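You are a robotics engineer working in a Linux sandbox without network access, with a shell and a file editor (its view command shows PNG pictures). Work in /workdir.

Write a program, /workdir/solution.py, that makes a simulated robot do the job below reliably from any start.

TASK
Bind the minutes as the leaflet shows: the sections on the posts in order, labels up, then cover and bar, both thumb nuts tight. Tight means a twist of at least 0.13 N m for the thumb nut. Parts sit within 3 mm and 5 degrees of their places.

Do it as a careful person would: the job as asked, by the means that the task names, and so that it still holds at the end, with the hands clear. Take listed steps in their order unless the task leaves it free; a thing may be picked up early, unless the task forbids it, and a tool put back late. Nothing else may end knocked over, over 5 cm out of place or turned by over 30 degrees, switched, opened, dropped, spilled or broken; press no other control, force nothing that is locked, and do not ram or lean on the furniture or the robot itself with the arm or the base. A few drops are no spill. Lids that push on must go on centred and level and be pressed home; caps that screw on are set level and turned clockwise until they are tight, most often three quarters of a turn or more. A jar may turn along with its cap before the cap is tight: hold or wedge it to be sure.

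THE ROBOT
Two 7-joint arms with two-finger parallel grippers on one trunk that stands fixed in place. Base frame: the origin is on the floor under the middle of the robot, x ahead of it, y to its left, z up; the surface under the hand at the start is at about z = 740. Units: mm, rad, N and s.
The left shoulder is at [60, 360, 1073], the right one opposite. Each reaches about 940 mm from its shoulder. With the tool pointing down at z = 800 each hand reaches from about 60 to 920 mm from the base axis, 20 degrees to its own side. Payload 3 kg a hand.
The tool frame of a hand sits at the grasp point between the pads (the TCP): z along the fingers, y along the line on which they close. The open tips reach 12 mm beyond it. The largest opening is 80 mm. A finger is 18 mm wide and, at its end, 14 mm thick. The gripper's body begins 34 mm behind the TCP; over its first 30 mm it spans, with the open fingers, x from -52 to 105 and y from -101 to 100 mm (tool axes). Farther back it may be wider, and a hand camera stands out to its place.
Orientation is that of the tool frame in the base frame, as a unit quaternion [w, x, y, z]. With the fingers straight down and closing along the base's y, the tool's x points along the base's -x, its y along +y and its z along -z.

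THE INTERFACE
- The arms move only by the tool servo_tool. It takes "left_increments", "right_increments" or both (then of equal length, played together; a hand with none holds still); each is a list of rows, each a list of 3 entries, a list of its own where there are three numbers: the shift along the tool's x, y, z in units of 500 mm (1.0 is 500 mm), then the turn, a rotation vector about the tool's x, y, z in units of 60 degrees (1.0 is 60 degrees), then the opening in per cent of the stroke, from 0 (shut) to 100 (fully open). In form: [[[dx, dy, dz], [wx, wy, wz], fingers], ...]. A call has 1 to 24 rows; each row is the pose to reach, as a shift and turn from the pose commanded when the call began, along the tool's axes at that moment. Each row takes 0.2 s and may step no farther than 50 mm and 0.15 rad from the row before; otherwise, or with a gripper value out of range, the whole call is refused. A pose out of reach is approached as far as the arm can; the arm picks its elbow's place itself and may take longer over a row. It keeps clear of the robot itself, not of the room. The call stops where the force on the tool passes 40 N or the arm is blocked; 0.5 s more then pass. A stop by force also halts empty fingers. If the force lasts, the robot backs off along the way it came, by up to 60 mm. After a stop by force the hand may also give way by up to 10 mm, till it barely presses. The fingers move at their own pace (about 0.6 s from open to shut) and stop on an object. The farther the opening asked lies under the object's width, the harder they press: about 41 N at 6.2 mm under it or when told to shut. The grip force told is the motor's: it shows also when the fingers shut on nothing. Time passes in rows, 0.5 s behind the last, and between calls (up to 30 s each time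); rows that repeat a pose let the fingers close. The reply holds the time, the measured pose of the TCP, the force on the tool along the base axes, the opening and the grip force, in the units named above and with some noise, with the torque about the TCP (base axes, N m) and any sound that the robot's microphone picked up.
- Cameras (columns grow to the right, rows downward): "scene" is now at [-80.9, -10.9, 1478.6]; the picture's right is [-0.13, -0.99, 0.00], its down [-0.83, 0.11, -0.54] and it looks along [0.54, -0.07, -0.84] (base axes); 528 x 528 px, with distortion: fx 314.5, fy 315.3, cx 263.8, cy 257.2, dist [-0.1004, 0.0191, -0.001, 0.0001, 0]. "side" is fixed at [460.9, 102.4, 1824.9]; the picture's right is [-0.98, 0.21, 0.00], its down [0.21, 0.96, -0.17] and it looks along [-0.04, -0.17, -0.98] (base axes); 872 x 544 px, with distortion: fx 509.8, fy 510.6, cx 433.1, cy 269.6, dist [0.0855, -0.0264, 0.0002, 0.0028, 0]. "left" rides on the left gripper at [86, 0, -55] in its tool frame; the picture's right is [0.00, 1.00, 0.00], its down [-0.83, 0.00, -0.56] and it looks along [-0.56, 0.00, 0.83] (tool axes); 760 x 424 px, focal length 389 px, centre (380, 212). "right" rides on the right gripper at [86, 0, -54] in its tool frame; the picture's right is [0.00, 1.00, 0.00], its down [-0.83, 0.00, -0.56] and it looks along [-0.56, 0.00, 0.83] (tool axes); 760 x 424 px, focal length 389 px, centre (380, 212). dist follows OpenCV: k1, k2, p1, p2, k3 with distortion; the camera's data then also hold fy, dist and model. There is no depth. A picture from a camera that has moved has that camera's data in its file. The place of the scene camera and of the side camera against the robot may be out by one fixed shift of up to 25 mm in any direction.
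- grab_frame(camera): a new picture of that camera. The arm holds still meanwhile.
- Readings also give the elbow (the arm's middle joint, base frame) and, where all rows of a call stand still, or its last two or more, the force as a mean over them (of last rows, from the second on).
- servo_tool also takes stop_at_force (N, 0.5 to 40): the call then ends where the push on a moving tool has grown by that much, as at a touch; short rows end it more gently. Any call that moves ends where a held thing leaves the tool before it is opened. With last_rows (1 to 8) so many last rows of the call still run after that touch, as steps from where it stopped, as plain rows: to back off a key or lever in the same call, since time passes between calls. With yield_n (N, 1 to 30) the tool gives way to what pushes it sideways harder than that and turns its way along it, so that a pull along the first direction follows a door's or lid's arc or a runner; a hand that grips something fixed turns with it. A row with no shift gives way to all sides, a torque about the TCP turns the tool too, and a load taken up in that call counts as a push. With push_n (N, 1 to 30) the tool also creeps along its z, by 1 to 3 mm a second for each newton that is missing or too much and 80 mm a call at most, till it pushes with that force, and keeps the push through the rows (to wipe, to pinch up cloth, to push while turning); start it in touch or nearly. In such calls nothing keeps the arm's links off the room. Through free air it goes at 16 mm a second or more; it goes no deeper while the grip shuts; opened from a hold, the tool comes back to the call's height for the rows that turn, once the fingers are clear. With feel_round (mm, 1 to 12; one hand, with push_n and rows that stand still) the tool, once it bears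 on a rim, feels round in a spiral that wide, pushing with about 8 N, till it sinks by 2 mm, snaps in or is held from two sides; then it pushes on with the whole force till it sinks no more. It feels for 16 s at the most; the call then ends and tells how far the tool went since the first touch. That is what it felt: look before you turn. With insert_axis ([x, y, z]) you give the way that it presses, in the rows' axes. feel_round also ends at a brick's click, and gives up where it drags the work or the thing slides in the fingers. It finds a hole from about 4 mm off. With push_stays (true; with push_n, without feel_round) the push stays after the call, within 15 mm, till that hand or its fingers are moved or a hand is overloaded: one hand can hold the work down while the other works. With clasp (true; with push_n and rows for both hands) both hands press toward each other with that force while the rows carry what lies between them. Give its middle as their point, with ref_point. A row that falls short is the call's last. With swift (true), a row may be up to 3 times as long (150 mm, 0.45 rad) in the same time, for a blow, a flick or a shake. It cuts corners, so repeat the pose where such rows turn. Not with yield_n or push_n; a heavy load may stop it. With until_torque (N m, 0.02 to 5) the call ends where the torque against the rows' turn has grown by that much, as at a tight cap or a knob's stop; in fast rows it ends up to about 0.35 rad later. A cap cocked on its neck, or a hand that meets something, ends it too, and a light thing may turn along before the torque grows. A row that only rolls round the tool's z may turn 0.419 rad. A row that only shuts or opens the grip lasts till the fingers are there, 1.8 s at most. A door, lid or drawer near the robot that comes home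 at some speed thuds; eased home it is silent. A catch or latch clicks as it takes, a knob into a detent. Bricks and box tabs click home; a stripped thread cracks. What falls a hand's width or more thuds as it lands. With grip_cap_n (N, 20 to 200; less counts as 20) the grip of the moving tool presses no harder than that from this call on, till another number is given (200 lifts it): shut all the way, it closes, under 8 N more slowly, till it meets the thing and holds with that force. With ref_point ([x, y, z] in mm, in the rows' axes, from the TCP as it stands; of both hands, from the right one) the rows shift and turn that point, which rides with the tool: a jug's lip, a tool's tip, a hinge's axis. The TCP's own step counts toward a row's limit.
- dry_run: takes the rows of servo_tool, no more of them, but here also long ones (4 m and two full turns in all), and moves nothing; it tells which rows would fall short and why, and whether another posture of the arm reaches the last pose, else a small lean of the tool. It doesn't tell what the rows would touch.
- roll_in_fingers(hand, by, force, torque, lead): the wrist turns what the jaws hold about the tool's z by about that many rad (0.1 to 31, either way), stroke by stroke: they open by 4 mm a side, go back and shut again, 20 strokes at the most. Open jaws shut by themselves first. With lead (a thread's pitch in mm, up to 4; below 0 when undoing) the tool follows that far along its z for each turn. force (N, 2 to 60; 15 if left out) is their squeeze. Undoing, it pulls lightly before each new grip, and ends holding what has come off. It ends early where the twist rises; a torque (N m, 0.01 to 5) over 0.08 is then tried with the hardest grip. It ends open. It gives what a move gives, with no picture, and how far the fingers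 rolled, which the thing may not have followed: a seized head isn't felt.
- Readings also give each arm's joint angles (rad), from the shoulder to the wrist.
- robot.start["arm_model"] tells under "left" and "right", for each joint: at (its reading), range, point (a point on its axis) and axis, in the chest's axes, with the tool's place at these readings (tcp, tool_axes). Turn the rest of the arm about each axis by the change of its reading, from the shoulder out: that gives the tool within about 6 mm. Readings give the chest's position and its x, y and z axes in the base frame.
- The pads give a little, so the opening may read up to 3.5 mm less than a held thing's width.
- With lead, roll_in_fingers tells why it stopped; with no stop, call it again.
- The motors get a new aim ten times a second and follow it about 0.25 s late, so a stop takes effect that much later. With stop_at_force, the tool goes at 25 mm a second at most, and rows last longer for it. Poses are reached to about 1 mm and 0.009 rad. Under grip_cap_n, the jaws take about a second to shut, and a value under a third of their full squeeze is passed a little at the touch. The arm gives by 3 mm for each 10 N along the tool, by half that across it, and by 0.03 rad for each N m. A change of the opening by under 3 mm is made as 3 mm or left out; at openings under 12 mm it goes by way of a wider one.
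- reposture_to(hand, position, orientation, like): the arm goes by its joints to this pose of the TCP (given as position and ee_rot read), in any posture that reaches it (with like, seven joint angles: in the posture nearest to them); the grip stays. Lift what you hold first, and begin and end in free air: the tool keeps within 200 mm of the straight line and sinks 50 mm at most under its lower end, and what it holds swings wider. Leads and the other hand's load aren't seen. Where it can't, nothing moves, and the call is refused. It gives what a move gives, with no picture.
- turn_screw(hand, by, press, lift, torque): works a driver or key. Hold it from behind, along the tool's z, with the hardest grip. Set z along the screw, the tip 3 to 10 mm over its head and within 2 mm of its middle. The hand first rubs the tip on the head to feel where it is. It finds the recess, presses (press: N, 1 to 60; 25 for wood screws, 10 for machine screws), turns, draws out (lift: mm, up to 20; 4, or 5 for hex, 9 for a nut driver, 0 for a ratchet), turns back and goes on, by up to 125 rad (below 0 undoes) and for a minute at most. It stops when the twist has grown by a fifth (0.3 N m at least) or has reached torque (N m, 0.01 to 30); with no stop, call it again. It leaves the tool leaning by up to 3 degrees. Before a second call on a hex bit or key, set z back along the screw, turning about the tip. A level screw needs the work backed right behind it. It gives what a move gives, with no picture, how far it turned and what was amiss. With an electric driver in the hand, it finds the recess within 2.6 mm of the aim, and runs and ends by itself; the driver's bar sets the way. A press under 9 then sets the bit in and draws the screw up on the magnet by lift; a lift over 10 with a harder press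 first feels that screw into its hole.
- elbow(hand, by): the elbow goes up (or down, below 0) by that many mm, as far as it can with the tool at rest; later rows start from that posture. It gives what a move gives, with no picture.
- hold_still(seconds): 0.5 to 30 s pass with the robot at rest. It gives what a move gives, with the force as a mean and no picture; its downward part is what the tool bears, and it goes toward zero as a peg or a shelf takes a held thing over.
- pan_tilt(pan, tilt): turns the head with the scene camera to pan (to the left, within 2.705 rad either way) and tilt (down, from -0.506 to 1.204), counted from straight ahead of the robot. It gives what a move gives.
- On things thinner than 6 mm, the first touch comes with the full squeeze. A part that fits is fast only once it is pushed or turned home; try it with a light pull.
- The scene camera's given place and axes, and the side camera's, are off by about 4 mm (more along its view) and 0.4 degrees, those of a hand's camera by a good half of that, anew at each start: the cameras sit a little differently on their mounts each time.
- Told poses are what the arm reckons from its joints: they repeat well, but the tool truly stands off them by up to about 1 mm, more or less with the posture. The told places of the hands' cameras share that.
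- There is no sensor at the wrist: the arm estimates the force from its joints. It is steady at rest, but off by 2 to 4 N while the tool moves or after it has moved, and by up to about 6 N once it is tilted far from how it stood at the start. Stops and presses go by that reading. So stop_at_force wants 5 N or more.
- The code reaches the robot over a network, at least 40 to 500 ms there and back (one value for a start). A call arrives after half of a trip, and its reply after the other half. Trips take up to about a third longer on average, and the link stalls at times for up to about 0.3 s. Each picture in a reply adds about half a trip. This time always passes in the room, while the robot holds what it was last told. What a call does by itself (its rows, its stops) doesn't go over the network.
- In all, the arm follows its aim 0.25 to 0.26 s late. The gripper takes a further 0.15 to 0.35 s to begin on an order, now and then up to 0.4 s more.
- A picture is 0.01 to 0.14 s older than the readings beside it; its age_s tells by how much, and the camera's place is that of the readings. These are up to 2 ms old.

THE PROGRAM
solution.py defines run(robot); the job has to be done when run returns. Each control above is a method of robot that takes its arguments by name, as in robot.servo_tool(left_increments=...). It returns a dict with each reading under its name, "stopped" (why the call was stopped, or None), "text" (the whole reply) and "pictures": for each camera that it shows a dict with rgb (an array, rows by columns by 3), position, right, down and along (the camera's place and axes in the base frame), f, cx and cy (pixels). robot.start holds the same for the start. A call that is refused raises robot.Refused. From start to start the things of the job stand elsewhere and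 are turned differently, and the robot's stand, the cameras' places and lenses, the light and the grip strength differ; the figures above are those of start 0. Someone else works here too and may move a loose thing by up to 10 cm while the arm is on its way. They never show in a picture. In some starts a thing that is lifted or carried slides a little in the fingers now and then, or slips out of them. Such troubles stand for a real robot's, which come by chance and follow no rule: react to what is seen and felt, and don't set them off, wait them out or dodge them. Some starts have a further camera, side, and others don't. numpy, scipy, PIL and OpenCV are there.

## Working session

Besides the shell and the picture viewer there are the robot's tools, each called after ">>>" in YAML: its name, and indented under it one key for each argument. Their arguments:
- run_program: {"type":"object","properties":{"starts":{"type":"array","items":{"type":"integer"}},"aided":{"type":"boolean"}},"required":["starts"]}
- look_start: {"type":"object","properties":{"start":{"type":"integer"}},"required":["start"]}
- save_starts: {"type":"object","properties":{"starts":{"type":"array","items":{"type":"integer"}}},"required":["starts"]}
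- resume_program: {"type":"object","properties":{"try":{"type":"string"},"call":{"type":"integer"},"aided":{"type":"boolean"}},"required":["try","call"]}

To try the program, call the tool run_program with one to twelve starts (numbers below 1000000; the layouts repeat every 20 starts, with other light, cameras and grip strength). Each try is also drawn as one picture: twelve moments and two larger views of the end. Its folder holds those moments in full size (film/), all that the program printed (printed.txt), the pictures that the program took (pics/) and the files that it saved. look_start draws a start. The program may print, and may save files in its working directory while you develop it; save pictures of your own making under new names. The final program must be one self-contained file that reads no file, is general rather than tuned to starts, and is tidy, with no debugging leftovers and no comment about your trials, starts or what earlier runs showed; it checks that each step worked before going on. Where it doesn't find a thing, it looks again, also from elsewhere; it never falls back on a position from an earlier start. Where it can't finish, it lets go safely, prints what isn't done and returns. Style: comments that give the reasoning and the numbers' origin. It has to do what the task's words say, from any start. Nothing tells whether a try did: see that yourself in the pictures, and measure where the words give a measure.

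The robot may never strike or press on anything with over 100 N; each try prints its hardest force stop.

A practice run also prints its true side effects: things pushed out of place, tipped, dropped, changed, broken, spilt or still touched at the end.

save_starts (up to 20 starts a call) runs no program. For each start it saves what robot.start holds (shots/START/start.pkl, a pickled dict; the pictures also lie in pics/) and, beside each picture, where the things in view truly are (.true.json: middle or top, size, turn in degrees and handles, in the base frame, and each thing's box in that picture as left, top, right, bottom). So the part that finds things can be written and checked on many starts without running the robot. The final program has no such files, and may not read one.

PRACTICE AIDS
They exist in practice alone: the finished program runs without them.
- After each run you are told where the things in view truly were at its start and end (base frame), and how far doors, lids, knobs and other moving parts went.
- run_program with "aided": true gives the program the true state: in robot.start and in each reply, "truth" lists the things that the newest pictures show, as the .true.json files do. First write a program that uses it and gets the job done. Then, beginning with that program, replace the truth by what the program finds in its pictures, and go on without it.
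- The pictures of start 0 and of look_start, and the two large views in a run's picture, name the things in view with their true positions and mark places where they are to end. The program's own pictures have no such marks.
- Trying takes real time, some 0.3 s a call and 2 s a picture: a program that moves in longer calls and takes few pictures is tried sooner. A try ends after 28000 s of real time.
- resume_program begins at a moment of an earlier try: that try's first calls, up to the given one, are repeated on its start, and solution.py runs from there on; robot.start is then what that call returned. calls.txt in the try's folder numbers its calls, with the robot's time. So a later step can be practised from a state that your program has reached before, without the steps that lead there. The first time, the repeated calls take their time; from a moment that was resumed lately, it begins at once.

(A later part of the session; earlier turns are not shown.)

```bash
cd /workdir && cat src/b_see.py src/c_find.py
```

```text
# ---------------------------------------------------------------- outlines

def circle(centre, radius, axes=np.eye(3), count=48):
    a = np.linspace(0, 2 * np.pi, count, endpoint=False)
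    return centre + radius * (np.outer(np.cos(a), axes[:, 0]) + np.outer(np.sin(a), axes[:, 1]))


def outline(view, points, count=72):
    """Evenly spaced pixels round the silhouette of a convex body, and their outward normals."""
    hull = cv2.convexHull(view.project(points).astype(np.float32))[:, 0].astype(float)
    hull = np.vstack([hull, hull[:1]])
    run = np.r_[0, np.cumsum(np.linalg.norm(np.diff(hull, axis=0), axis=1))]
    s = np.linspace(0, run[-1], count, endpoint=False)
    pixels = np.column_stack([np.interp(s, run, hull[:, k]) for k in (0, 1)])
    along = np.roll(pixels, -1, 0) - np.roll(pixels, 1, 0)
    normals = along[:, ::-1] * [1, -1] / np.linalg.norm(along, axis=1)[:, None]
    return pixels, normals * np.sign(np.sum(normals * (pixels - pixels.mean(0))))


def colours_at(image, pixels):
    flat = np.asarray(pixels, float).reshape(-1, 2)[:, ::-1].T
    found = [ndimage.map_coordinates(image[..., k], flat, order=1, mode="nearest") for k in range(3)]
    return np.stack(found, -1).reshape(np.shape(pixels)[:-1] + (3,))


def outline_score(image, pixels, normals, shifts):
    """How well an outline fits at each shift, from 0 to 1: a step across it, calm just outside."""
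    at = pixels + np.asarray(shifts, float)[..., None, :]
    inner, outer, near, far = (colours_at(image, at + t * normals) for t in (-1.0, 1.0, 3.0, 8.0))
    step, *unrest = (np.linalg.norm(outer - other, axis=-1) for other in (inner, near, far))
    return np.mean(step / (step + 0.8 * sum(unrest) + 8.0), -1)


def fit_outline(image, pixels, normals, reach):
    """The shift in pixels, at most `reach`, that lays an outline on the picture's edges, and its score."""
    grid = np.stack(np.mgrid[-reach:reach + 1, -reach:reach + 1], -1).reshape(-1, 2).astype(float)
    scores = outline_score(image, pixels, normals, grid)
    shift, score = grid[np.argmax(scores)], float(scores.max())
    # To a fraction of a pixel: along each normal, the edge is where the colour has gone half the
    # way from the outside's. Blur makes things look a little larger or smaller, so the size is free.
    t, fit = np.arange(3.0, -1.6, -0.25), np.r_[shift, 0.0]
    for _ in range(3):
        across = colours_at(image, pixels[:, None] + fit[:2] + (t + fit[2])[:, None] * normals[:, None])
        change = np.linalg.norm(across - across[:, :3].mean(1, keepdims=True), axis=-1)
        change = np.maximum.accumulate(change, axis=1) + 1e-6 * np.arange(len(t))
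        edge = np.array([np.interp(c[-1] / 2, c, t) for c in change])
        trust = change[:, -1] / (change[:, -1] + 12.0)
        fit = fit + least_squares(lambda s: np.r_[trust * (normals @ s[:2] + s[2] - edge), 0.5 * (fit[2] + s[2])],
                                  np.zeros(3), loss="soft_l1", f_scale=0.3).x
    return fit[:2], score


# ---------------------------------------------------------------- finding the parts

def patches(view, mask, z):
    """The mask's patches laid on the level plane z, each as (frame, length, width, filled share)."""
    mask = cv2.morphologyEx(mask.astype(np.uint8), cv2.MORPH_OPEN, np.ones((3, 3), np.uint8))
    for contour in cv2.findContours(mask, cv2.RETR_EXTERNAL, cv2.CHAIN_APPROX_NONE)[0]:
        if len(contour) < 20 or view.ray(contour[:, 0])[:, 2].max() > -0.2:
            continue
        points = view.on_plane(contour[:, 0], z * Z)[:, :2].astype(np.float32)
        middle, (a, b), yaw = cv2.minAreaRect(points)
        yaw = (yaw + (0 if a >= b else 90) + 90) % 180 - 90
        yield Frame([*middle, z], yaw), max(a, b), min(a, b), cv2.contourArea(points) / max(a * b, 1)


# The direction of each colour in the plane of tint(), in degrees; they lie 26 or more apart.
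HUES = {"red": -15, "orange": -58, "yellow": -84, "green": -128, "blue": 151, "purple": 48, "navy": 100}


def hue_gaps(red, blue):
    """Degrees between a tint and each of HUES, along the last axis."""
    hue = np.degrees(np.arctan2(blue, red))[..., None]
    return np.abs((hue - np.array(list(HUES.values())) + 180) % 360 - 180)


def coloured(red, blue, colour, level):
    """Where tints are of one of HUES, and stronger than `level`."""
    nearest = np.argmin(hue_gaps(red, blue), -1)
    return (nearest == list(HUES).index(colour)) & (np.hypot(red, blue) > level)


def sheet_masks(view, colour):
    """Masks of a sheet's colour, at several levels since light and cameras differ. Navy is too
    weak a colour for a steady hue; the blue section has far less red in it."""
    if colour == "navy":
        return ((view.blue > level) & (view.red > -0.5) for level in (0.12, 0.05, 0.2, -0.02))
    return (coloured(view.red, view.blue, colour, level) for level in (0.5, 0.35, 0.65, 0.25))


def find_spine(view, colour, z):
    """The middle of the left long edge of a sheet that lies level, as a frame. A section is 6 mm
    shorter than the cover, and its tab makes it 9 mm wider."""
    for mask in sheet_masks(view, colour):
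        for frame, length, width, filled in patches(view, mask, z):
            if abs(length - PLATE[0]) < 14 and abs(width - PLATE[1]) < 14 and filled > 0.8:
                return Frame(frame.at(0, width / 2), frame.yaw)
    return None


def lies_flat(view, top, colour):
    """Whether a sheet lies on the posts with its label up. `top` is the frame between the posts
    where its upper face should be; a sheet that hangs 4 mm higher seems to end short of the spine."""
    def colours(xs, ys):
        return view.sample(top.points([[[x, y, 0] for x in xs] for y in ys]), cv2.blur(view.smooth, (7, 1)))
    face = colours(range(-100, 101, 5), range(-132, -19, 4))
    own = np.nanmedian(tint(face), (0, 1))
    label = np.mean(face.min(-1) > 1.5 * np.nanmedian(face.min(-1)))        # a fifth of the face
    # Glare changes the colour along the spine, so each place there is compared with its neighbour.
    inner, outer = colours((-80, -70, -60, -20, 0, 20, 60, 70, 80), (3.0, 9.5)) + 4.0
    at_spine = np.mean(np.abs(np.log(outer / inner)).max(1) < 0.15)
    print("flat", own, round(label, 2), round(at_spine, 2))  # DBG
    return hue_gaps(*own)[list(HUES).index(colour)] < 35 and label > 0.06 and at_spine > 0.7


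def find_bars(view, z):
    """What may be the bar: grey strips, lighter than the board and less yellow than the rests."""
    grey = (np.abs(view.red) < 0.25) & (view.blue > -0.25) & (view.blue < 0.12)
    for level in np.median(view.light) * np.array([1.3, 1.15, 1.5, 1.0, 1.8, 2.3]):
        for frame, length, width, filled in patches(view, grey & (view.light > level), z):
            if abs(length - BAR[0]) < 14 and abs(width - BAR[1]) < 6 and filled > 0.75:
                yield frame


def pixels_per_mm(view, point):
    return view.f[0] / ((point - view.position) @ view.axes[:, 2])


def find_hole(view, centre, reach_mm, radius=HOLE_R, axes=np.eye(3)):
    """The pixel of a round hole's middle, sought round the guess `centre`, and the fit's score."""
    pixels, normals = outline(view, circle(centre, radius, axes), 36)
    shift, score = fit_outline(view.smooth, pixels, normals, int(np.ceil(reach_mm * pixels_per_mm(view, centre))))
    return view.project(centre) + shift, score


def find_tip(view, top, reach_mm, stripes=None):
    """The same for the top of a post, by the silhouette of its bright, threaded end. Edges behind
    it that run in the direction `stripes`, such as a label's, are taken out of the picture first."""
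    body = np.vstack([circle(top, POST_TOP_R), circle(top - POST_CHAMFER * Z, POST_R),
                      circle(top - 8 * Z, POST_R)])
    pixels, normals = outline(view, body)
    aim, image = view.project(top), view.smooth
    keep = normals @ unit(view.project(top - Z) - aim) < 0.35
    if stripes is not None:
        step, size = view.project(top + stripes) - aim, image.shape[1::-1]
        beside = [cv2.warpAffine(image, np.column_stack([np.eye(2), mm * step]), size) for mm in (-13, -7, 7, 13)]
        image = image - np.median(beside + [image], 0)
    shift, score = fit_outline(image, pixels[keep], normals[keep],
                               int(np.ceil(reach_mm * pixels_per_mm(view, top))))
    return aim + shift, score


def fit_nut(view, top, reach_mm):
    """The middle of a nut's top face near the guess `top`, and the fit's score. It is 0 unless
    there is a yellowish disc with a dark hole."""
    for reach in (reach_mm, 1.5):
        pixels, normals = outline(view, np.vstack([circle(top, NUT_R), circle(top - NUT_H * Z, NUT_R)]))
        aim = view.project(top)
        keep = normals @ (view.project(top - Z) - aim) <= 0.02
        hole = outline(view, circle(top, NUT_HOLE_R), 24)
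        shift, score = fit_outline(view.smooth, np.vstack([pixels[keep], hole[0]]),
                                   np.vstack([normals[keep], hole[1]]),
                                   int(np.ceil(reach * pixels_per_mm(view, top))))
        top = view.on_plane(aim + shift, top)
    face = view.sample(circle(top, 0.6 * NUT_R)[None], view.smooth)[0]
    middle = view.sample(circle(top, 0.7)[None], view.smooth)[0]
    is_nut = np.mean(tint(face)[:, 1] < -0.3) > 0.9 and middle.mean() < 0.8 * face.mean()
    return top, score * is_nut


def find_nuts(view, z):
    """The tops of the nuts that lie flat, laid on the level plane z."""
    found, brass = [], (view.blue < -0.55) & (view.red > 0.0) & (view.red < 0.5)
    for frame, length, width, _ in patches(view, brass, z):
        if 16 < width < 36 and length < 56:
            top, score = fit_nut(view, frame.origin, 10.0)
            if score > 0.2 and all(np.linalg.norm(top - other) > NUT_R for other in found):
                found.append(top)
    return found


def triangulate(views, pixels):
    """The point nearest to the rays through one pixel of each view."""
    across = [np.eye(3) - np.outer(d, d) for d in (unit(v.ray(at)) for v, at in zip(views, pixels))]
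    return np.linalg.solve(sum(across), sum(a @ v.position for a, v in zip(across, views)))


def sheet_rim(view, colour, foot):
    """Pixels round the largest patch of a sheet's colour, leaving out the leaflet behind `foot`."""
    rows, columns = np.indices(view.light.shape)
    before = foot.local(view.on_plane(np.dstack([columns, rows]), foot.origin))[..., 0] < 30
    mask = next(sheet_masks(view, colour)) & before
    if colour != "navy" and mask.any():
        level = 0.6 * np.percentile(np.hypot(view.red, view.blue)[mask], 90)
        mask = coloured(view.red, view.blue, colour, level) & before
    mask = cv2.morphologyEx(mask.astype(np.uint8), cv2.MORPH_OPEN, np.ones((3, 3), np.uint8))
    contours = cv2.findContours(mask, cv2.RETR_EXTERNAL, cv2.CHAIN_APPROX_NONE)[0]
    rim = max(contours, key=cv2.contourArea, default=np.zeros((0, 1, 2), int))[::4, 0]
    return rim[ndimage.binary_erosion(before, iterations=3)[rim[:, 1], rim[:, 0]]]     # not where it is cut off


def find_tab(views, colour, rack, x):
    """The middle of a standing section's tab, sought along the rack near `x`, and how sure that is.
    All views show the colour there; beside it, at least one does not."""
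    xs, ys = x + np.arange(-50.0, 51.0, 2.0), np.arange(-SECTIONS * SLOT_PITCH - 40, 61.0)
    grid = rack.points(np.dstack(np.broadcast_arrays(xs, ys[:, None], SECTION_HEIGHT + TAB_HEIGHT - 3)))
    seen = np.ma.masked_invalid([view.sample(grid, coloured(view.red, view.blue, colour, 0.25).astype(np.float32))
                                 for view in views])
    most, every = (ndimage.uniform_filter(m.filled(0) * (seen.count(0) > 1), (1, int(TAB_WIDTH / 2)))
                   for m in (seen.mean(0), seen.min(0)))
    score = most - np.max([np.roll(every, by, (0, 1)) for by in ((12, 0), (-12, 0), (0, 18), (0, -18))], 0)
    i, j = np.unravel_index(np.argmax(score), score.shape)
    return grid[i, j], score[i, j]


def fit_sheet(views, rims, size):
    """Lays a rectangle in space on a sheet's rims in several views. Returns its middle, its axes
    (z up), and the share of the rims that fits. Rim inside it counts less: that may be hidden."""
    corners = np.array([[-1, -1, 0], [1, -1, 0], [1, 1, 0], [-1, 1, 0]]) * [*size, 0] / 2

    def miss(q):
        points, beyond = q[:3] + Rotation.from_euler("xyz", q[3:]).apply(corners), []
        for view, rim in zip(views, rims):
            at = view.project(points)
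            normals = np.array([unit(side[::-1] * [1, -1]) for side in np.roll(at, -1, 0) - at])
            normals *= np.sign(np.sum(normals * (at - at.mean(0))))
            beyond.append((rim @ normals.T - np.sum(at * normals, 1)).max(1) + 0.5)
        beyond = np.concatenate(beyond)
        return np.where(beyond > 0, beyond, beyond / 2)

    def solve(q):
        for loss, scale in (("soft_l1", 3.0), ("cauchy", 1.0)):
            fit = least_squares(miss, q, loss=loss, f_scale=scale, x_scale=[1] * 3 + [0.01] * 3, max_nfev=60)
            q = fit.x
        return fit
    start = triangulate(views, [rim.mean(0) for rim in rims])
    fit = min((solve(np.r_[start, tilt, 0, 0]) for tilt in (0.0, -0.8, 0.8, 1.57)), key=lambda fit: fit.cost)
    axes = Rotation.from_euler("xyz", fit.x[3:]).as_matrix()
    x, z = axes[:, 0] * np.sign(axes[0, 0]), axes[:, 2] * np.sign(axes[2, 2])
    return fit.x[:3], np.column_stack([x, np.cross(z, x), z]), np.mean(np.abs(fit.fun) < 1.5)


def shows_label(view, middle, axes):
    """Whether the white label shows on a sheet's upper face; it lies 20 to 70 mm from the middle."""
    xs, ys = np.meshgrid(np.arange(25.0, 66.0, 4), np.arange(-30.0, 31.0, 4))
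    one, other = (view.sample(middle + np.dstack([x, ys, 0 * x]) @ axes.T, view.smooth).min(-1) for x in (xs, -xs))
    return np.median(one) > 1.5 * np.median(other)


def fit_pair(view, pixels, middle, axes):
    """Two holes or tips from their pixels. Their known gap gives the distance; they may be turned
    about the z of `axes`. Returns their middle and that turn in degrees."""
    def miss(q):
        return (view.project(q[:3] + PAIR @ (axes @ rot(Z, q[3])).T) - pixels).ravel()
    q = least_squares(miss, np.r_[middle, 0.0]).x
    return q[:3], float(q[3])


def read_leaflet(view, foot):
    """The sections' colours in the leaflet's order, or None. `foot` is a frame on the line before
    which the leaflet stands. Each step draws the new sheet in full colour, the older ones pale."""
    rows, columns = np.indices(view.light.shape)
    pixels = np.dstack([columns, rows])
    behind = foot.local(view.on_plane(pixels, foot.at(0, 0, SECTION_HEIGHT + 15)))[..., 0] > -25
    strength, name = np.hypot(view.red, view.blue), np.argmin(hue_gaps(view.red, view.blue), -1)
    places = []
    for k in range(SECTIONS):
        mask = behind & (name == k) & (strength > 0.3)
        if mask.sum() < 200:
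            return None
        mask = ndimage.binary_opening(mask & (strength > 0.7 * np.percentile(strength[mask], 90)))
        labels, count = ndimage.label(mask)
        largest = labels == 1 + np.argmax(np.bincount(labels.ravel(), minlength=2)[1:])
        if count == 0 or largest.sum() < 150:
            return None
        page = view.on_plane(pixels[largest].mean(0), foot.at(40), foot.R @ LEAFLET_NORMAL)
        places.append(foot.local(page)[1:] * [-1, 1])          # to the right and up, for a reader
    # The six steps fill two rows of three; the page may stand askew, so find the rows' slope first.
    def rows_at(turn):
        turned = np.array(places) @ rot(Z, turn)[:2, :2]
        by_height = np.argsort(-turned[:, 1]).reshape(2, 3)
        spread = np.ptp(turned[by_height, 1], axis=1).max()
        return spread, [k for row in by_height for k in row[np.argsort(turned[row, 0])]]
    spread, order = min(rows_at(turn) for turn in range(-25, 26))
    return [list(HUES)[k] for k in order] if spread < 20 else None


def edge_map(view, frame, reach_x, reach_y, navy=False):
    """How well the top edge of an upright sheet fits at each place of a level frame, from 0 to 1.
    A section shows its white pages there, the cover its navy. Returns ys, xs and the map."""
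    length, width = (PLATE[0], PLATE_T) if navy else (SECTION_LENGTH, SECTION_T)
    half = int(length / 4)
    xs = 2.0 * np.arange(-half - reach_x // 2, half + reach_x // 2 + 1)
    ys = 0.5 * np.arange(-2 * reach_y - 20, 2 * reach_y + 21)
    grid = frame.points(np.dstack([*np.meshgrid(xs, ys), np.zeros((len(ys), len(xs)))]))
    level = view.sample(grid, 100 * view.blue if navy else view.smooth.min(-1))
    side = int(width + 3)
    ridge = np.nan_to_num(np.minimum(level - np.roll(level, side, 0), level - np.roll(level, -side, 0)))
    ridge = np.maximum(ridge, 0) / (np.abs(ridge) + 12.0)
    fit = ndimage.uniform_filter(ndimage.uniform_filter1d(ridge, 3, 0), (int(2 * width) - 3, 2 * half + 1))
    return ys[20:-20], xs[half:-half], fit[20:-20, half:-half]


def find_edge(view, guess, reach_x, reach_y, navy=False):
    """The frame at the middle of one sheet's top edge, and the fit's score."""
    best = None
    for turn in (0.0, -1.0, 1.0):
        frame = Frame(guess.origin, guess.yaw + turn)
        ys, xs, fit = edge_map(view, frame, reach_x, reach_y, navy)
        i, j = np.unravel_index(np.argmax(fit), fit.shape)
        if best is None or fit[i, j] > best[1] + 0.02:
            best = Frame(frame.at(xs[j], ys[i]), frame.yaw), float(fit[i, j])
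    return best


def find_edges(view, guess):
    """The top edges of all sections in the rack, the nearest to the binder first."""
    best = 0.0, []
    for turn in np.arange(-12.0, 12.1, 1.0):
        frame = Frame(guess.origin, guess.yaw + turn)
        ys, xs, fit = edge_map(view, frame, 100, 220)
        profile = fit.max(1)
        peaks = np.flatnonzero((profile == ndimage.maximum_filter1d(profile, 81)) & (profile > 0.3))
        peaks = np.sort(peaks[np.argsort(-profile[peaks])[:SECTIONS]])[::-1]
        if profile[peaks].sum() > best[0]:
            best = profile[peaks].sum(), [Frame(frame.at(xs[np.argmax(fit[i])], ys[i]), frame.yaw) for i in peaks]
    return best[1]


def face_and_tab(view, edge):
    """From the label's side: the tint of a section's face, and the x of its index tab's middle."""
    xs = np.arange(-100.0, 101.0, 2.0)
    face, above = (view.sample(edge.points([[[x, SECTION_T / 2, z] for x in xs] for z in zs]), view.smooth)
                   for zs in ((-6, -9, -12), (5, 6.5, 8)))
    colour = np.nanmedian(tint(face).reshape(-1, 2), 0)
    gap = np.nan_to_num(np.linalg.norm(tint(above) - colour, axis=-1).mean(0), nan=1.0)
    return colour, xs[np.argmin(ndimage.uniform_filter1d(gap, int(TAB_WIDTH / 2), mode="constant", cval=1.0))]
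```

```bash
cd /workdir && cat src/d_job.py
```

```text
# ---------------------------------------------------------------- the job

HIGH = 1120.0           # a hand at this height clears the leaflet, the tallest thing here
CARRY = 326.0           # over the board: a hanging sheet's foot is then 15 mm over the other tabs
CARRY_LOW = 200.0       # the same where only the rack's 40 mm plates are in its way
LOW = 90.0              # over the board: fingertips and a held nut clear the posts and their nuts
ROOM = 300.0            # from the posts to the rack, for the tilted hand and its wrist
NEAR = 235.0            # the same, so that a fallen sheet reaches from the rack on to the stack
HOOK_TILT = 35.0        # steeper, a hole's rim slides off the post's flat top
SHEET_GRIP = 9.0        # from a sheet's edge in to the TCP: the whole pad is on it
NUT_GRIP = 2.5          # from a nut's top up to the TCP; the fingertips stay 4 mm over the board
TIGHT = 0.13            # N m, as the task asks
FINGER, FINGER_TIP = (18.0, 14.0), 12.0     # a fingertip's width and thickness; its end beyond the TCP
ACROSS = rot(Z, -90) @ DOWN                 # fingers down, closing along x, camera on the left
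# The hand as boxes in the tool frame: the fingertips (open by 40 mm), the fingers and the body.
HAND = np.array([[[-9, -34, -34], [9, 34, 12]], [[-14, -50, -99], [14, 50, -12]],
                 [[-52, -101, -300], [105, 101, -34]]])


def size_of(colour):
    return PLATE if colour == "navy" else (SECTION_LENGTH, SECTION_HEIGHT)


def thickness_of(colour):
    return PLATE_T if colour == "navy" else SECTION_T


class Bench:
    """What is known of the things on the board, and how it is found out."""

    def __init__(self, robot):
        self.robot = robot
        self.left, self.right = Arm(robot, "left"), Arm(robot, "right")
        self.floor = BOARD_Z        # height of the board's top
        self.tops = ["navy"]        # colour of the uppermost sheet on the posts; two while in doubt
        self.stack = PLATE_T        # height of the sheets on the posts, with the back
        self.posts = None           # frame between the two tips; its y points to the spine
        self.home = None            # where that frame was at first
        self.rack = None            # frame on the board, in the slot nearest to the binder
        self.slots = {}             # colour: (frame on the top edge, x of the tab), while in the rack
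        self.rests = None           # frame on the bar's top while it lay on its rests
        self.bar = None             # the same frame, as long as the bar is loose
        self.nuts = []              # tops of the loose nuts
        self.nut_on = [False, False]

    def look_from(self, arm, eye, target, right=Y, height=0.0, **options):
        """A picture tells its own place, so it does no harm if the arm falls a little short."""
        arm.travel(*camera_pose(np.array(eye, float), target, right), height, exact=False, **options)
        return arm.look()

    def park(self, arm):
        """Far enough out that the other hand is free over the whole board."""
        y = self.home.origin[1] if self.home else 0.0
        arm.travel(np.array([420.0, y + 400 if arm is self.left else y - 600, HIGH]), DOWN, HIGH, exact=False)

    def board(self, x, y, z=0.0):
        """A point over the board, counted from the posts' first place."""
        return self.home.at(x, y, z - POST_H)

    # ------------------------------------------------------------ the binder

    def find_binder(self):
        """Finds the binder from high above, by the sheet on top."""
        self.park(self.right)
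        near = np.array([480.0, 80.0]) if self.posts is None else self.posts.at(0, -60)[:2]
        for x, y in near + [(0, 0), (0, -140), (120, -20), (-100, -20), (0, 140)]:
            view = self.look_from(self.left, [x - 100, y, self.floor + 480], [x, y, self.floor], height=HIGH)
            for colour in self.tops:
                spine = find_spine(view, colour, self.floor + self.stack)
                if spine is not None:
                    self.posts = Frame(spine.at(0, -POST_TO_SPINE, POST_H - self.stack), spine.yaw)
                    return
        raise Trouble("the binder is not in sight")

    def watch_pose(self):
        """From here the left camera looks along the holes of a tilted sheet, clear of the right hand."""
        return camera_pose(self.posts.at(0, 118, 130), self.posts.at(0, -12, 0), self.posts.R @ X)

    def feel_tips(self, P):
        """Steep views leave the height in doubt by 2 mm, so two fingertips rest on the posts' tips."""
        hand = self.left
        hand.asked = POST_GAP - FINGER[1]
        hand.travel(P.at(0, 0, FINGER_TIP + 8), P.R @ ACROSS, P.origin[2] + 45)
        hand.lift(-12, step=3.0, settle=2)
        height, touched = hand.p_now[2] - FINGER_TIP, hand.p_now[2] - hand.p[2] > 0.8
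        hand.asked = 80.0
        hand.lift(40)
        return height if touched else None

    def calibrate(self):
        """The left camera sits some mm off its told place, and the posts want half a mm. Seen from
        four sides, the two tips tell both where they are and where the camera is."""
        P, views = self.posts, []
        for p, R in ((P.at(15, 0, 45), P.R @ DOWN), (P.at(0, -15, 45), P.R @ ACROSS),
                     (P.at(-15, 0, 45), P.R @ rot(Z, -150) @ DOWN), self.watch_pose()):
            self.left.travel(p, R, P.origin[2] + (45 if views else 150), exact=False, settle=3)
            views.append(self.left.look())

        def tips_at(q):
            for view in views:
                view.set_mount(q[:6])
            return Frame(q[6:9], q[9]).points(PAIR)

        def miss(q, height, doubt):
            tips = tips_at(q)
            seen = np.ravel([view.project(tips) - at for view, at in zip(views, pixels)])
            # In units of what is to be expected: 0.5 px, and 2.5 mm and 0.004 rad for the mount.
            return np.r_[seen / 0.5, q[:3] / 2.5, q[3:6] / 0.004, (q[8] - height) / doubt]

        def solve(q, height, doubt):
            return least_squares(miss, q, x_scale="jac", loss="soft_l1", f_scale=2.0, args=(height, doubt))
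        # The second round seeks the tips only where the first puts them; that mends a false find.
        q = np.r_[self.left.mount, P.origin, P.yaw]
        for reach in (8.0, 3.0):
            tips = tips_at(q)
            pixels = [[find_tip(view, top, reach)[0] for top in tips] for view in views]
            fit = solve(q, P.origin[2], 2.0)
            q = fit.x
            print("calibration", q.round(3), np.abs(fit.fun).max().round(1))  # DBG
        height = self.feel_tips(Frame(q[6:9], q[9])) if np.abs(fit.fun).max() < 5 else None
        if height is None:
            return False
        q = solve(q, height, 0.15).x
        print("calibration", q.round(3))  # DBG
        self.left.mount, self.posts, self.floor = q[:6], Frame(q[6:9], q[9]), height - POST_H
        return True

    def see_posts(self, view, reach):
        """Follows the posts as the loose binder shifts. The tips' gap has to give their known height."""
        P = self.posts
        found = [find_tip(view, top, reach, P.R @ X) for top in P.points(PAIR)]
        pixels = np.array([pixel for pixel, _ in found])
        seen, turn = fit_pair(view, pixels, P.origin, P.R)
        print("posts", (seen - P.origin).round(1), round(turn, 2), [round(s, 2) for _, s in found])  # DBG
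        if min(score for _, score in found) < 0.45 or abs(seen[2] - P.origin[2]) > 1.2 or abs(turn) > reach:
            return False
        self.posts = Frame(view.on_plane(pixels, P.origin).mean(0), P.yaw + turn)
        return True

    def measure_posts(self, reach=5.0):
        """Measures the posts from the watching pose, and returns that picture."""
        for attempt, (x, y) in enumerate(((0, 118), (0, 70), (0, 118), (30, 90), (-30, 118))):
            if attempt in (2, 4):
                self.find_binder()
            P = self.posts
            view = self.look_from(self.left, P.at(x, y, 130), P.at(x, y - 130), P.R @ X, P.origin[2] + 45, settle=3)
            if self.see_posts(view, 12.0 if attempt else reach):
                return view
        raise Trouble("the posts are not in sight")

    # ------------------------------------------------------------ leaflet and rack

    def leaflet_foot(self):
        """The leaflet stands behind the board, whose far edge is 125 mm from the binder's middle."""
        return Frame(self.board(140, 0), self.home.yaw)

    def read_order(self):
        for x, y, z in ((-85, -50, 410), (-120, 20, 440), (-120, -120, 440), (-160, -50, 480)):
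            view = self.look_from(self.left, self.board(x, y, z), self.board(295, y, 150), self.home.R @ Y,
                                  self.floor + 300)
            order = read_leaflet(view, self.leaflet_foot())
            if order:
                return order
        raise Trouble("the leaflet could not be read")

    def read_rack(self):
        """Which colour stands in which slot. The cover is in the slot that shows no white pages."""
        guess = Frame(self.board(-15, -320, SECTION_HEIGHT), self.home.yaw)
        for x, y in ((-110, 200), (-60, 160), (-140, 240), (-25, 200), (-110, 100)):
            view = self.look_from(self.right, guess.at(x, y, 255), guess.at(5, y - 190), guess.R @ Y, HIGH)
            edges = find_edges(view, guess)
            if len(edges) < SECTIONS:
                continue
            first = edges[0]
            local = first.local([edge.origin for edge in edges])
            index = np.round(-local[:, 1] / SLOT_PITCH).astype(int)
            if np.abs(local[:, 1] + index * SLOT_PITCH).max() > 8 or index[-1] > SECTIONS:
                continue
            middle = np.median(local[:, 0])
            edges = [Frame(first.at(middle, y), first.yaw) for y in local[:, 1]]
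            colours, tabs = zip(*(face_and_tab(view, edge) for edge in edges))
            gaps = hue_gaps(*np.transpose(colours))[:, :SECTIONS]
            which, names = linear_sum_assignment(np.nan_to_num(gaps, nan=180.0) ** 2)
            print("rack", edges[0].origin, first.yaw, gaps[which, names].round(), np.array(tabs))  # DBG
            if gaps[which, names].max() < 40:
                self.slots = {list(HUES)[n]: (edges[k], tabs[k]) for k, n in zip(which, names)}
                free = min(set(range(SECTIONS + 1)) - set(index))
                self.slots["navy"] = Frame(first.at(middle, -free * SLOT_PITCH, 2), first.yaw), None
                self.rack = Frame(first.at(middle, 0, -SECTION_HEIGHT), first.yaw)
                return
        raise Trouble("the sections in the rack could not be told apart")

    # ------------------------------------------------------------ bar and nuts

    def survey_left(self):
        """Views of the board's left part, where the bar and the nuts lie; each from a new place."""
        self.left.asked = 80.0
        for x, y, z in ((-15, 150, 430), (40, 220, 380), (40, 60, 380), (-60, 220, 400), (-60, -40, 430)):
            yield self.look_from(self.left, self.board(x - 70, y, z), self.board(x, y), self.home.R @ Y,
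                                 self.floor + 200)

    def look_close(self, point, R):
        """A picture from 50 mm short of a grip. Parts and posts are all measured from this offset,
        so what is left of the camera's error is the same for both and drops out."""
        self.left.travel(point + R @ [-20, 0, -50], R, self.floor + LOW, settle=3)
        return self.left.look()

    def find_bar(self):
        """The bar is the strip with two dark holes; the board's edge can look like it, but has none."""
        for view in self.survey_left():
            for z in (BAR_TOP, self.stack + BAR_T):
                for strip in find_bars(view, self.floor + z):
                    holes = [find_hole(view, hole, 4.0) for hole in strip.points(PAIR)]
                    print("strip", strip.origin, strip.yaw, [round(s, 2) for _, s in holes])  # DBG
                    if min(score for _, score in holes) > 0.55:
                        self.bar = strip
                        return view
        raise Trouble("the bar is not in sight")

    def find_nuts(self):
        """Seeks the loose nuts; one that has fallen may lie on the binder."""
        self.nuts = []
        for view in self.survey_left():
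            for top in find_nuts(view, self.floor + NUT_H):
                raised = view.on_plane(view.project(top), top + self.stack * Z)
                x, y, _ = self.posts.local(raised)
                if abs(x) < PLATE[0] / 2 and -HOLE_TO_EDGE < y < POST_TO_SPINE:
                    top = raised
                known = self.nuts + [tip for tip, on in zip(self.posts.points(PAIR), self.nut_on) if on]
                if all(np.linalg.norm((top - other)[:2]) > 1.5 * NUT_R for other in known):
                    self.nuts.append(top)
            if len(self.nuts) >= self.nut_on.count(False):
                return
        if not self.nuts:
            raise Trouble("no loose thumb nut is in sight")

    def see_nut(self, view, guess):
        """The top of the nut near `guess`, or None. Its size in the picture tells whether it lies
        lower, beside the board."""
        top = min(find_nuts(view, guess[2]) or [guess], key=lambda top: np.linalg.norm(top - guess))
        top, score = fit_nut(view, top, 6.0)
        lower, lower_score = fit_nut(view, view.on_plane(view.project(top), guess - BOARD_T * Z), 2.0)
        if lower_score > score + 0.03:
            top, score = lower, lower_score
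        print("nut", top - guess, round(score, 2))  # DBG
        return top if score > 0.3 and np.linalg.norm(top - guess) < 20 else None

    def obstacles(self, others):
        """Points on top of what stands on and behind the board, with the nuts at `others`."""
        def grid(xs, ys, z):
            return [[x, y, z] for x in np.arange(xs[0], xs[1] + 1, 4.0) for y in np.arange(ys[0], ys[1] + 1, 4.0)]
        points = [self.posts.points(grid((-108, 108), (-138, 14), self.stack - POST_H))]
        points += [circle(tip + 4 * Z, NUT_R) if on else circle(tip, POST_R)
                   for tip, on in zip(self.posts.points(PAIR), self.nut_on)]
        points += [circle(top, NUT_R) for top in others]
        points += [self.rests.points(grid((x - 6, x + 6), (-30, 30), -BAR_T)) for x in (-65, 65)]
        if self.bar is not None:
            points.append(self.bar.points(grid((-90, 90), (-10, 10), 0)))
        page = [[0.7 * (z + BOARD_T), y, z] for y in range(-400, 401, 20) for z in range(0, 260, 10)]
        return np.vstack(points + [self.leaflet_foot().points(page)])

    def nut_grips(self, top, others):
        """Orientations of the hand for gripping a nut, the roomiest and plainest first."""
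        points, ranked = self.obstacles(others), []
        points = points[points[:, 2] > top[2] - NUT_H + 2]      # not what it lies on
        for yaw in range(-165, 16, 15):
            for lean in (0, -8, 8, -15, 15):
                R = self.home.R @ rot(Z, yaw) @ DOWN @ rot(Y, lean)
                q = (points - top - NUT_GRIP * Z) @ R
                room = min(np.maximum(low - q, q - high).max(1).min() for low, high in HAND)
                ranked.append((min(room, 12.0) - 0.25 * abs(lean) - 0.01 * abs(yaw), R))
        return [R for _, R in sorted(ranked, key=lambda entry: -entry[0])]
```

```bash
cd /workdir && cat src/e_fallen.py src/f_sheets.py
```

```text
class Swing:
    """Poses in which one pad of the open hand turns a sheet up about its other long edge. `rim` is
    a point under the edge that rises, `out` points there in the sheet's plane, and `gap` is the
    free height under it."""

    def __init__(self, rim, out, normal, gap):
        self.rim, self.out, self.side = rim, out, np.cross(out, normal)
        up = unit(Z - self.side[2] * self.side)
        self.outward = np.cross(up, self.side)
        x = -self.side * np.sign(self.side[0])
        self.R = np.column_stack([x, np.cross(x, up), -up])
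        # Half of the gap is for the leaning fingertip's own thickness, half for its depth under the rim.
        lean = np.interp(gap, (1, 14, 30, 40, 110), (2, 30, 30, 50, 72))
        self.leans, self.depths = (lean, max(lean, 35)), (min(gap / 2, 15), 15)
        # From this rise on, the shutting finger's 40 mm bring the sheet in line with the hand.
        self.last = max(90 - self.leans[1] - np.degrees(40 / SECTION_HEIGHT + np.arcsin(out @ up)), 1.0)

    def pose(self, rise, squeeze=0.0):
        """Friction has to carry the rim till the pad is a ramp under it; so long it is squeezed."""
        lean = rot(self.side, -np.interp(rise, (5, 22), self.leans))
        depth, out, R = np.interp(rise, (15, 30), self.depths), rot(self.side, rise) @ self.out, lean @ self.R
        rim = self.rim + SECTION_HEIGHT * (out - self.out) + SECTION_T * np.sin(np.radians(rise)) * self.outward
        return rim - squeeze * (rise < 20) * out + (depth - FINGER_TIP) * R[:, 2] - 40 * lean @ self.outward, R


class Taking(Bench):
    """Getting hold of a sheet by its top edge: in the rack, or where it has fallen."""

    def shift_binder(self, room):
        """The back lies loose. Two fingertips push it by its posts till these stand `room` from
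        the rack, or as near to that as the bar's rests allow. Returns whether they had to."""
        for pushes in range(3):
            P, hand, way = self.posts, self.left, self.rack.R @ Y
            distance = min(room - self.rack.local(P.origin)[1], (self.rests.origin - P.origin) @ way - 48)
            if abs(distance) < 20:
                return pushes > 0
            side = np.sign(distance)
            low, touch = self.stack - POST_H + FINGER_TIP + 12, side * (FINGER[0] / 2 + POST_R)
            hand.asked = POST_GAP - FINGER[1]
            hand.travel(P.at(0, -touch - 8 * side, low), P.R @ ACROSS, P.origin[2] + 45)
            hand.go(P.origin + (distance - touch) * way + low * Z, self.rack.R @ ACROSS, step=8.0)
            self.posts = Frame(hand.p + touch * way - low * Z, self.rack.yaw)
            hand.follow([(hand.p - 8 * side * way, hand.R), (hand.p - 8 * side * way + 80 * Z, hand.R)])
            hand.asked = 80.0
            self.measure_posts(8.0)
        raise Trouble("the binder does not slide")

    def pinch(self, at, upright, opening=22.0):
        """Comes down over a sheet's edge with the TCP to the frame `at`, and shuts the fingers.
        A sheet that leans is first pushed till the TCP is at `upright`. Open by 22 mm, the fingers
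        fit between the neighbours."""
        hand = self.right
        hand.asked = opening
        hand.travel(at.at(0, 0, 44), at.R @ DOWN, self.floor + CARRY)
        if not hand.go(at.origin, step=15.0, settle=1, stop_at_force=15):
            if np.linalg.norm(upright - at.origin) > 3:
                hand.go(upright, step=5.0, settle=1, stop_at_force=6)
            if hand.grip(SECTION_T):
                return True
        hand.release(opening)
        hand.lift(50)
        return False

    def beside_tab(self, colour):
        """The x on a sheet's top edge nearest to its middle where the fingers clear the tab."""
        tab, clear = self.slots[colour][1], (TAB_WIDTH + FINGER[0]) / 2 + 6
        return 0.0 if tab is None or abs(tab) > clear else tab - np.sign(tab or 1) * clear

    def see_edge(self, colour, guess):
        """The frame on a standing sheet's top edge, seen from straight above, or None."""
        self.right.asked = 80.0
        for x, reach_x, reach_y in ((-100, 0, 10), (-60, 110, 14)):
            view = self.look_from(self.right, guess.at(x, 0, 255), guess.at(5), guess.R @ Y, self.floor + CARRY)
            seen, score = find_edge(view, guess, reach_x, reach_y, colour == "navy")
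            print("edge", guess.local(seen.origin).round(1), round(score, 2))  # DBG
            if score > 0.4:
                return seen
        return None

    def take_from_slot(self, colour):
        """Returns the grip, or None. A grip is the TCP's x along the top edge and its depth under it."""
        edge, x = self.see_edge(colour, self.slots[colour][0]), self.beside_tab(colour)
        if edge is None:
            return None
        at = Frame(edge.at(x, 0, -SHEET_GRIP), edge.yaw)
        return (x, SHEET_GRIP) if self.pinch(at, at.origin) else None

    # ------------------------------------------------------------ after a slip

    def find_sheet(self, colour):
        """The middle of a loose sheet's upper face, its axes, and whether its label shows."""
        rack, views, rims, share = self.rack, [], [], 0.0
        self.left.asked = 80.0
        for eye, y, right in (((0, 300, 260), 80, X), ((-60, 200, 430), 90, Y), ((-60, 20, 430), -40, Y),
                              ((0, 110, 330), -170, X), ((-60, -50, 450), -170, Y)):
            views.append(self.look_from(self.left, rack.at(*eye), rack.at(0, y), rack.R @ right,
                                        self.floor + 260, settle=2))
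            rims.append(sheet_rim(views[-1], colour, self.leaflet_foot()))
            seen = [(view, rim) for view, rim in zip(views, rims) if len(rim) > 50]
            print("rim", len(rims[-1]))  # DBG
            if len(views) >= 3 and len(seen) >= 2:
                middle, axes, share = fit_sheet(*zip(*seen), size_of(colour))
                share *= middle[2] - abs(axes[2, 1]) * SECTION_HEIGHT / 2 > self.floor - 15
                print("sheet", len(seen), rack.local(middle), axes[:, 0], axes[:, 2], round(share, 2))  # DBG
                if share > 0.7:
                    break
        if share < 0.7 and colour != "navy":                # perhaps hidden by its neighbours but for its tab
            x = self.slots[colour][1]
            tab, score = find_tab(views, colour, rack, x)
            print("sheet tab", rack.local(tab), score)  # DBG
            if score > 0.75 and (share < 0.45 or axes[2, 2] < 0.2):
                return rack.at(rack.local(tab)[0] - x, rack.local(tab)[1], SECTION_HEIGHT / 2), rack.R @ rot(X, 90), True
        if share < 0.45:
            raise Trouble(f"the {colour} sheet is not in sight")
        return middle, axes, np.mean([shows_label(view, middle, axes) for view, _ in seen]) > 0.3

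    def standing(self, but):
        """Where the other sheets stand in the rack, along its y."""
        return [self.rack.local(edge.origin)[1] for colour, (edge, _) in self.slots.items() if colour != but]

    def take_leaning(self, colour, foot, up, yaw):
        """Takes a sheet that stands in or by the rack. Where it leans on another, only its tab is free."""
        height = size_of(colour)[1]
        foot[2] = self.floor if foot[2] < self.floor + 20 else foot[2]
        edge = Frame(foot + height * up, yaw)
        self.park(self.left)
        if any(abs(self.rack.local(edge.origin)[1] - y) < 24 for y in self.standing(colour)):
            x, depth = self.slots[colour][1], -TAB_HEIGHT - 3
            at = Frame(edge.at(x, 0, -depth), yaw)
            return (x, depth) if self.pinch(at, at.origin, 40.0) else None
        edge, x = self.see_edge(colour, edge) or edge, self.beside_tab(colour)
        strip = (FINGER_TIP + SHEET_GRIP) / 2       # the fingers stand astride the middle of what they reach over
        at = Frame(edge.at(x) - strip * up + (strip - SHEET_GRIP) * Z, edge.yaw)
        upright = edge.at(x) - height * up + (height - SHEET_GRIP) * Z
        return (x, SHEET_GRIP) if self.pinch(at, upright) else None

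    def drag(self, middle, axes, goal, aside=0.0):
        """Two fingertips press on a sheet, `aside` from its middle, and take that middle to the frame
        `goal`, unless it is about there. Returns whether they had to."""
        sheet, normal = Frame(middle, yaw_of(axes)), axes[:, 2]
        x, y, _ = goal.local(sheet.origin)
        print("off", np.round([x, y, sheet.yaw - goal.yaw], 1))  # DBG
        if abs(x) < 20 and abs(y) < 10 and abs(sheet.yaw - goal.yaw) < 12:
            return False
        hand, clear = self.left, 10 + 60 * abs(normal[0]) + FINGER[0] / 2 * abs(normal[1] / normal[2])
        hand.asked = 80.0
        hand.travel(sheet.at(aside, 0, FINGER_TIP + clear), sheet.R @ ACROSS, self.floor + CARRY_LOW)
        hand.lift(-15 - clear, step=4.0, stop_at_force=5)
        hand.go(np.r_[goal.at(aside)[:2], hand.p[2]], goal.R @ ACROSS, step=5.0, turn=0.05, push_n=6, stop_at_force=15)
        hand.sync()
        hand.lift(70)
        return True

    def tip_up(self, swing, push):
        """One pad pushes a lying sheet, by `push` at most, till its other edge is stopped. Then it
        turns the sheet up, the fingers shut, and the hand rises till the sheet hangs from it.
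        Returns whether it holds the sheet."""
        hand, outward, (start, R) = self.right, swing.outward, swing.pose(0)
        self.park(self.left)
        hand.asked = 80.0
        hand.travel(np.r_[start[:2], start[2] + 130], R, self.floor + CARRY)
        hand.raise_elbow()
        hand.travel(start + 8 * outward - (swing.depths[0] + 10) * R[:, 2], R, hand.p[2], settle=2)
        hand.go(start + 8 * outward - Z, step=3.0, settle=2, stop_at_force=15)
        print("down", hand.p_now - start, hand.force, swing.leans, swing.depths)  # DBG
        over = max(hand.p_now[2] - start[2], 0.0) * Z           # off what the fingertip has met
        hand.go(start + 8 * outward + over, settle=2)
        for _ in range(3):                                      # a stop short of the rim is no touch
            stopped = hand.go(start - push * outward + over, step=2.0, stop_at_force=8)
            print("touch", stopped and stopped[:30], hand.p_now - start, hand.force)  # DBG
            if not stopped or (hand.p_now - start) @ outward < 2:
                break
        swing.rim = swing.rim + over + ((hand.p_now - start) @ outward) * outward
        rises = [rise for rise in (0, 0, 0, 2, 5, 10, 15, 22) if rise < swing.last] + [swing.last]
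        hand.follow([swing.pose(rise, 1.2) for rise in rises], step=3.0, turn=0.03)
        if not hand.grip(SECTION_T):
            hand.release(80.0)
        print("tipped", hand.opening, hand.force)  # DBG
        hand.go(hand.p + 20 * outward + 70 * Z, step=15.0)
        hand.go(np.r_[(hand.p + 40 * outward)[:2], max(swing.rim[2] + 180, self.floor + CARRY_LOW)])
        hand.go(hand.p, self.rack.R @ DOWN)
        if outward[1] > 0:                                      # out of the left hand's way
            hand.travel(self.rack.at(0, 25, CARRY), hand.R, self.floor + CARRY)
        return hand.holding

    def take_from_stack(self, colour, middle, axes, label_up):
        """Returns the grip on a sheet that lies on the stack, or None after a step toward it. Its
        foot needs a stop, the posts if its label is up, else the rack, and its top edge has to overhang."""
        P, height, out = self.posts, size_of(colour)[1], axes[:, 1] * (-1 if label_up else 1)
        goal = Frame(P.at(0, -POST_R - 3 - height / 2 if label_up else RACK_FACE - NEAR + height / 2), P.yaw)
        if self.drag(middle, axes, goal) or self.shift_binder(ROOM if label_up else NEAR):
            return None
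        # The stack's known height tells the rim's better than the pictures do.
        x, foot = self.beside_tab(colour), middle - height / 2 * out
        rim = middle + height / 2 * out - thickness_of(colour) * axes[:, 2] + x * axes[:, 0]
        rise = self.stack * (1 if label_up else height / (-HOLE_TO_EDGE - P.local(foot)[1]))
        rim[2], gap = self.floor + rise, rise if label_up else rise - self.stack
        square = rot(Z, P.yaw - yaw_of(axes))       # as the push against the stop will turn it
        swing = Swing(rim, square @ out, square @ axes[:, 2], min(gap, 30.0))
        return (x, SHEET_GRIP) if self.tip_up(swing, 40.0) else None

    def take_from_top(self, colour, middle, axes):
        """The same for a sheet that lies on the rack's plates, or on the standing sheets."""
        half, x = size_of(colour)[1] / 2, self.beside_tab(colour)
        rim = middle + axes @ [x, half, -thickness_of(colour)]
        face, aside = RACK_FACE, 0.0
        if middle[2] > self.floor + 100:            # pressed over the tabs under it, it passes the next one
            under = [tab for edge, tab in self.slots.values() if tab is not None and abs((edge.origin - middle) @ axes[:, 1]) < half]
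            face, aside = max(self.standing(colour)), np.median(under or [0.0])
        if self.drag(middle, axes, Frame(self.rack.at(0, face + 28 - half), self.rack.yaw), aside):
            return None
        return (x, SHEET_GRIP) if self.tip_up(Swing(rim, axes[:, 1], axes[:, 2], rim[2] - self.floor), 0.0) else None

    def take_fallen(self, colour, middle, axes, label_up):
        """Returns the grip on a fallen sheet, or None after a step toward it."""
        half, up = size_of(colour)[1] / 2, axes[:, 1] * np.sign(axes[2, 1])
        foot, front = middle - half * up, middle + half * axes[:, 1] - thickness_of(colour) * axes[:, 2]
        if axes[2, 2] < 0.6 and self.rack.local(foot)[1] < 45:
            return self.take_leaning(colour, foot, up, yaw_of(axes))
        if self.posts.local(front)[1] > 10 - HOLE_TO_EDGE and front[2] > self.floor + self.stack - 4:
            return self.take_from_stack(colour, middle, axes, label_up)
        if axes[2, 2] < 0.85 and self.rack.local(foot)[1] >= 45:
            self.shift_binder(HOLE_TO_EDGE + 22)    # it leans like a ladder; the back pushes its foot in
            return None
        return self.take_from_top(colour, middle, axes)


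class Threading(Taking):
    """Threading the sheets on the posts."""

    def carry(self, colour, grip):
        """Lifts the held sheet over what stands in its way, no higher, and brings it to the binder."""
        hand = self.right
        far = max(self.standing(colour), default=-np.inf) - self.rack.local(hand.p)[1]
        hand.go(np.r_[hand.p[:2], self.floor + (CARRY if far > 0 else CARRY_LOW) + SHEET_GRIP - grip[1]], step=25.0)
        past = [(hand.p + self.rack.R @ [0, far + 30, 0], hand.R)] if far > 0 else []
        hand.follow(past + [(self.posts.at(grip[0], -150, CARRY_LOW - POST_H + SHEET_GRIP - grip[1]), self.posts.R @ DOWN)])

    def see_holes(self, view, mouth, axes, thickness, reach):
        """The middle between the held sheet's holes, on its underside, and the sheet's turn."""
        top = mouth + thickness * axes[:, 2]
        found = [find_hole(view, top + axes @ p, reach, axes=axes) for p in PAIR]
        middle, turn = fit_pair(view, np.array([pixel for pixel, _ in found]), top, axes)
        score = min(score for _, score in found)
        print("holes", self.posts.local(middle - thickness * axes[:, 2]).round(1), (middle - top).round(1), round(turn, 2), round(score, 2), self.right.force)  # DBG
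        if score < 0.4 or np.linalg.norm(middle - top) > 2 * reach:
            return None, 0.0
        return middle - thickness * axes[:, 2], turn

    def hook(self, grip, thickness):
        """Sets the holes of the held sheet on the tips, guided by the left camera."""
        P, hand = self.posts, self.right
        axes = P.R @ rot(X, -HOOK_TILT)             # of the sheet: along the spine, to it, its normal
        R = P.R @ rot(X, 90 - HOOK_TILT) @ DOWN
        lever = axes @ [grip[0], grip[1] - HOLE_TO_EDGE, thickness / 2]     # from the holes to the hand
        hand.go(P.at(0, -45, 65) + lever, R)
        hand.raise_elbow()
        # At the first stop the tips still show beside the sheet, in case the binder has moved.
        stops = [(-8, 20), (1, 4)]
        for k in range(5):
            aim = P.at(0, *stops[0])
            hand.go(aim + lever, R, step=15.0, settle=3)
            view = self.left.look()
            mouth, turn = self.see_holes(view, aim, axes, thickness, 5.0 if k else 14.0)
            if mouth is None:
                return False
            level = rot(axes[:, 2], -turn if abs(turn) > 0.3 else 0.0)
            lever, R = level @ (hand.p - mouth), level @ R
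            if len(stops) == 1 and abs(P.local(mouth)[0]) < 1.0 and abs(turn) < 0.6:
                break
            if len(stops) == 2 and self.see_posts(view, 2.0):
                P, stops = self.posts, stops[1:]
            elif len(stops) == 2 and k:
                return False
        # Down till the rim rests on the tips, then toward the hand till it drops over them.
        hand.follow([(P.at(0, 1, -4.4) + lever, R), (P.at(0, -3.1, -5.4) + lever, R)], step=1.5, settle=1)
        mouth, _ = self.see_holes(self.left.look(), P.at(0, -1.8, -2.9), axes, thickness, 3.0)
        # Seated, the tips stand about 3 mm into the holes; with no tip under it the sheet is at 6.
        return mouth is not None and 0.5 < (P.origin - mouth) @ axes[:, 2] < 5.3

    def lower(self, back):
        """Opens the fingers and lets the sheet's far edge down on the lower one. The sheet turns on
        the tips till it is flat enough to slide down the posts; then the finger is drawn away.
        `back` is for an edge that ends up farther from the posts than a threaded sheet's."""
        P, hand = self.posts, self.right
        hand.open_slowly()
        x = P.local(hand.p)[0]

        def pose(y, z):
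            # The edge rests 15 mm from the fingertip. The hand steepens as it sinks, to stay off the board.
            R = P.R @ rot(X, 90 - np.interp(z, (-27, 11, 40), (55, 46, 38))) @ DOWN
            return P.at(x, y - back, z) + R @ [0, 41, 3], R
        last = self.stack - POST_H + 23             # the finger's corner hangs 20 mm under that point
        way = [pose(-np.interp(z, (-27, 11, 21, 40), (139.5, 137.5, 136.5, 131)), z)
               for z in np.linspace(40, last, 8)]
        hand.follow(way + [pose(-160, last)], step=4.0, turn=0.03)
        hand.follow([(hand.p + 70 * Z, hand.R), (np.r_[P.at(x, -330)[:2], self.floor + CARRY], P.R @ DOWN)])

    def press_down(self, height):
        """Two fingertips between the posts push down a sheet that has caught on them."""
        P, hand = self.posts, self.left
        hand.asked = 30.0
        hand.travel(P.at(0, 0, FINGER_TIP + 10), P.R @ ACROSS, P.origin[2] + 45)
        hand.go(P.at(0, 0, FINGER_TIP + height - POST_H + 1), step=5.0, stop_at_force=8)
        hand.go(P.at(0, 0, 60))
        hand.asked = 80.0

    def is_threaded(self, colour):
        height = self.stack + thickness_of(colour)
        for attempt in range(2):
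            if attempt:
                self.press_down(height)
            try:
                view = self.measure_posts(7.0)
            except Trouble:                     # the sheet may lie over their tips
                return False
            if lies_flat(view, Frame(self.posts.at(0, 0, height - POST_H), self.posts.yaw), colour):
                return True
        return False

    def thread(self, colour, grip):
        """Takes the held sheet to the posts and threads it. Returns whether it lies on them."""
        hand = self.right
        for _ in range(3):
            self.carry(colour, grip)
            if self.hook(grip, thickness_of(colour)):
                self.lower(TAB_HEIGHT * (grip[1] < 0))
                self.tops = [self.tops[0], colour]
                return self.is_threaded(colour)
            print("HOOK FAILED")  # DBG
            hand.lift(45, step=12.0)
            hand.go(hand.p + self.posts.R @ [0, -30, 40])
            self.measure_posts()
        # It hangs badly, or upside down: it is laid on the stack, to be taken anew.
        P, R = self.posts, self.posts.R @ rot(X, 45) @ DOWN
        foot = P.at(grip[0], -20, self.stack - POST_H + 10)
        hand.go(foot - (size_of(colour)[1] - grip[1]) * R[:, 2], R, step=12.0, stop_at_force=10)
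        self.lower(28.0)
        return False

    def get_ready(self):
        self.shift_binder(ROOM)
        self.measure_posts()

    def mend(self, colour):
        """One step with a sheet that is not where it should be. Returns whether it is on the posts."""
        self.right.release(max(self.right.opening, 22.0))
        self.park(self.right)
        middle, axes, label_up = self.find_sheet(colour)
        print("label up", label_up)  # DBG
        self.left.travel(*self.watch_pose(), self.floor + 260, settle=3)
        self.see_posts(self.left.look(), 12.0)
        threaded = self.posts.at(0, size_of(colour)[1] / 2 - HOLE_TO_EDGE, self.stack + thickness_of(colour) - POST_H)
        if label_up and np.linalg.norm(middle - threaded) < 4 and axes[2, 2] > 0.999:
            return True
        grip = self.take_fallen(colour, middle, axes, label_up)
        if grip is None:
            return False
        self.get_ready()
        return self.thread(colour, grip)

    def bind(self, colour, first=0):
        for attempt in range(first, 8 if first else 12):
            try:
                if attempt:
                    done = self.mend(colour)
                else:
                    self.get_ready()
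                    grip = self.take_from_slot(colour)
                    done = grip is not None and self.thread(colour, grip)
            except Dropped:
                print("DROPPED")  # DBG
                continue
            if done:
                self.tops, self.stack = [colour], self.stack + thickness_of(colour)
                del self.slots[colour]
                return
        raise Trouble(f"the {colour} sheet did not go on the posts")

    def push_home(self):
        """Two fingertips push the filled binder by its spine, back to where it lay."""
        P, hand, way = self.posts, self.left, self.home.R @ Y
        distance, touch = self.home.local(P.origin)[1], POST_TO_SPINE - 2 + FINGER[0] / 2
        if distance > 10:
            hand.travel(P.at(0, touch + 10, -16), P.R @ ACROSS, P.origin[2] + 45)
            hand.go(P.origin + (touch - distance) * way - 16 * Z, self.home.R @ ACROSS, step=8.0)
            self.posts = Frame(hand.p - touch * way + 16 * Z, self.home.yaw)
            hand.follow([(hand.p + 8 * way, hand.R), (hand.p + 8 * way + 80 * Z, hand.R)])
        self.measure_posts(8.0)
```

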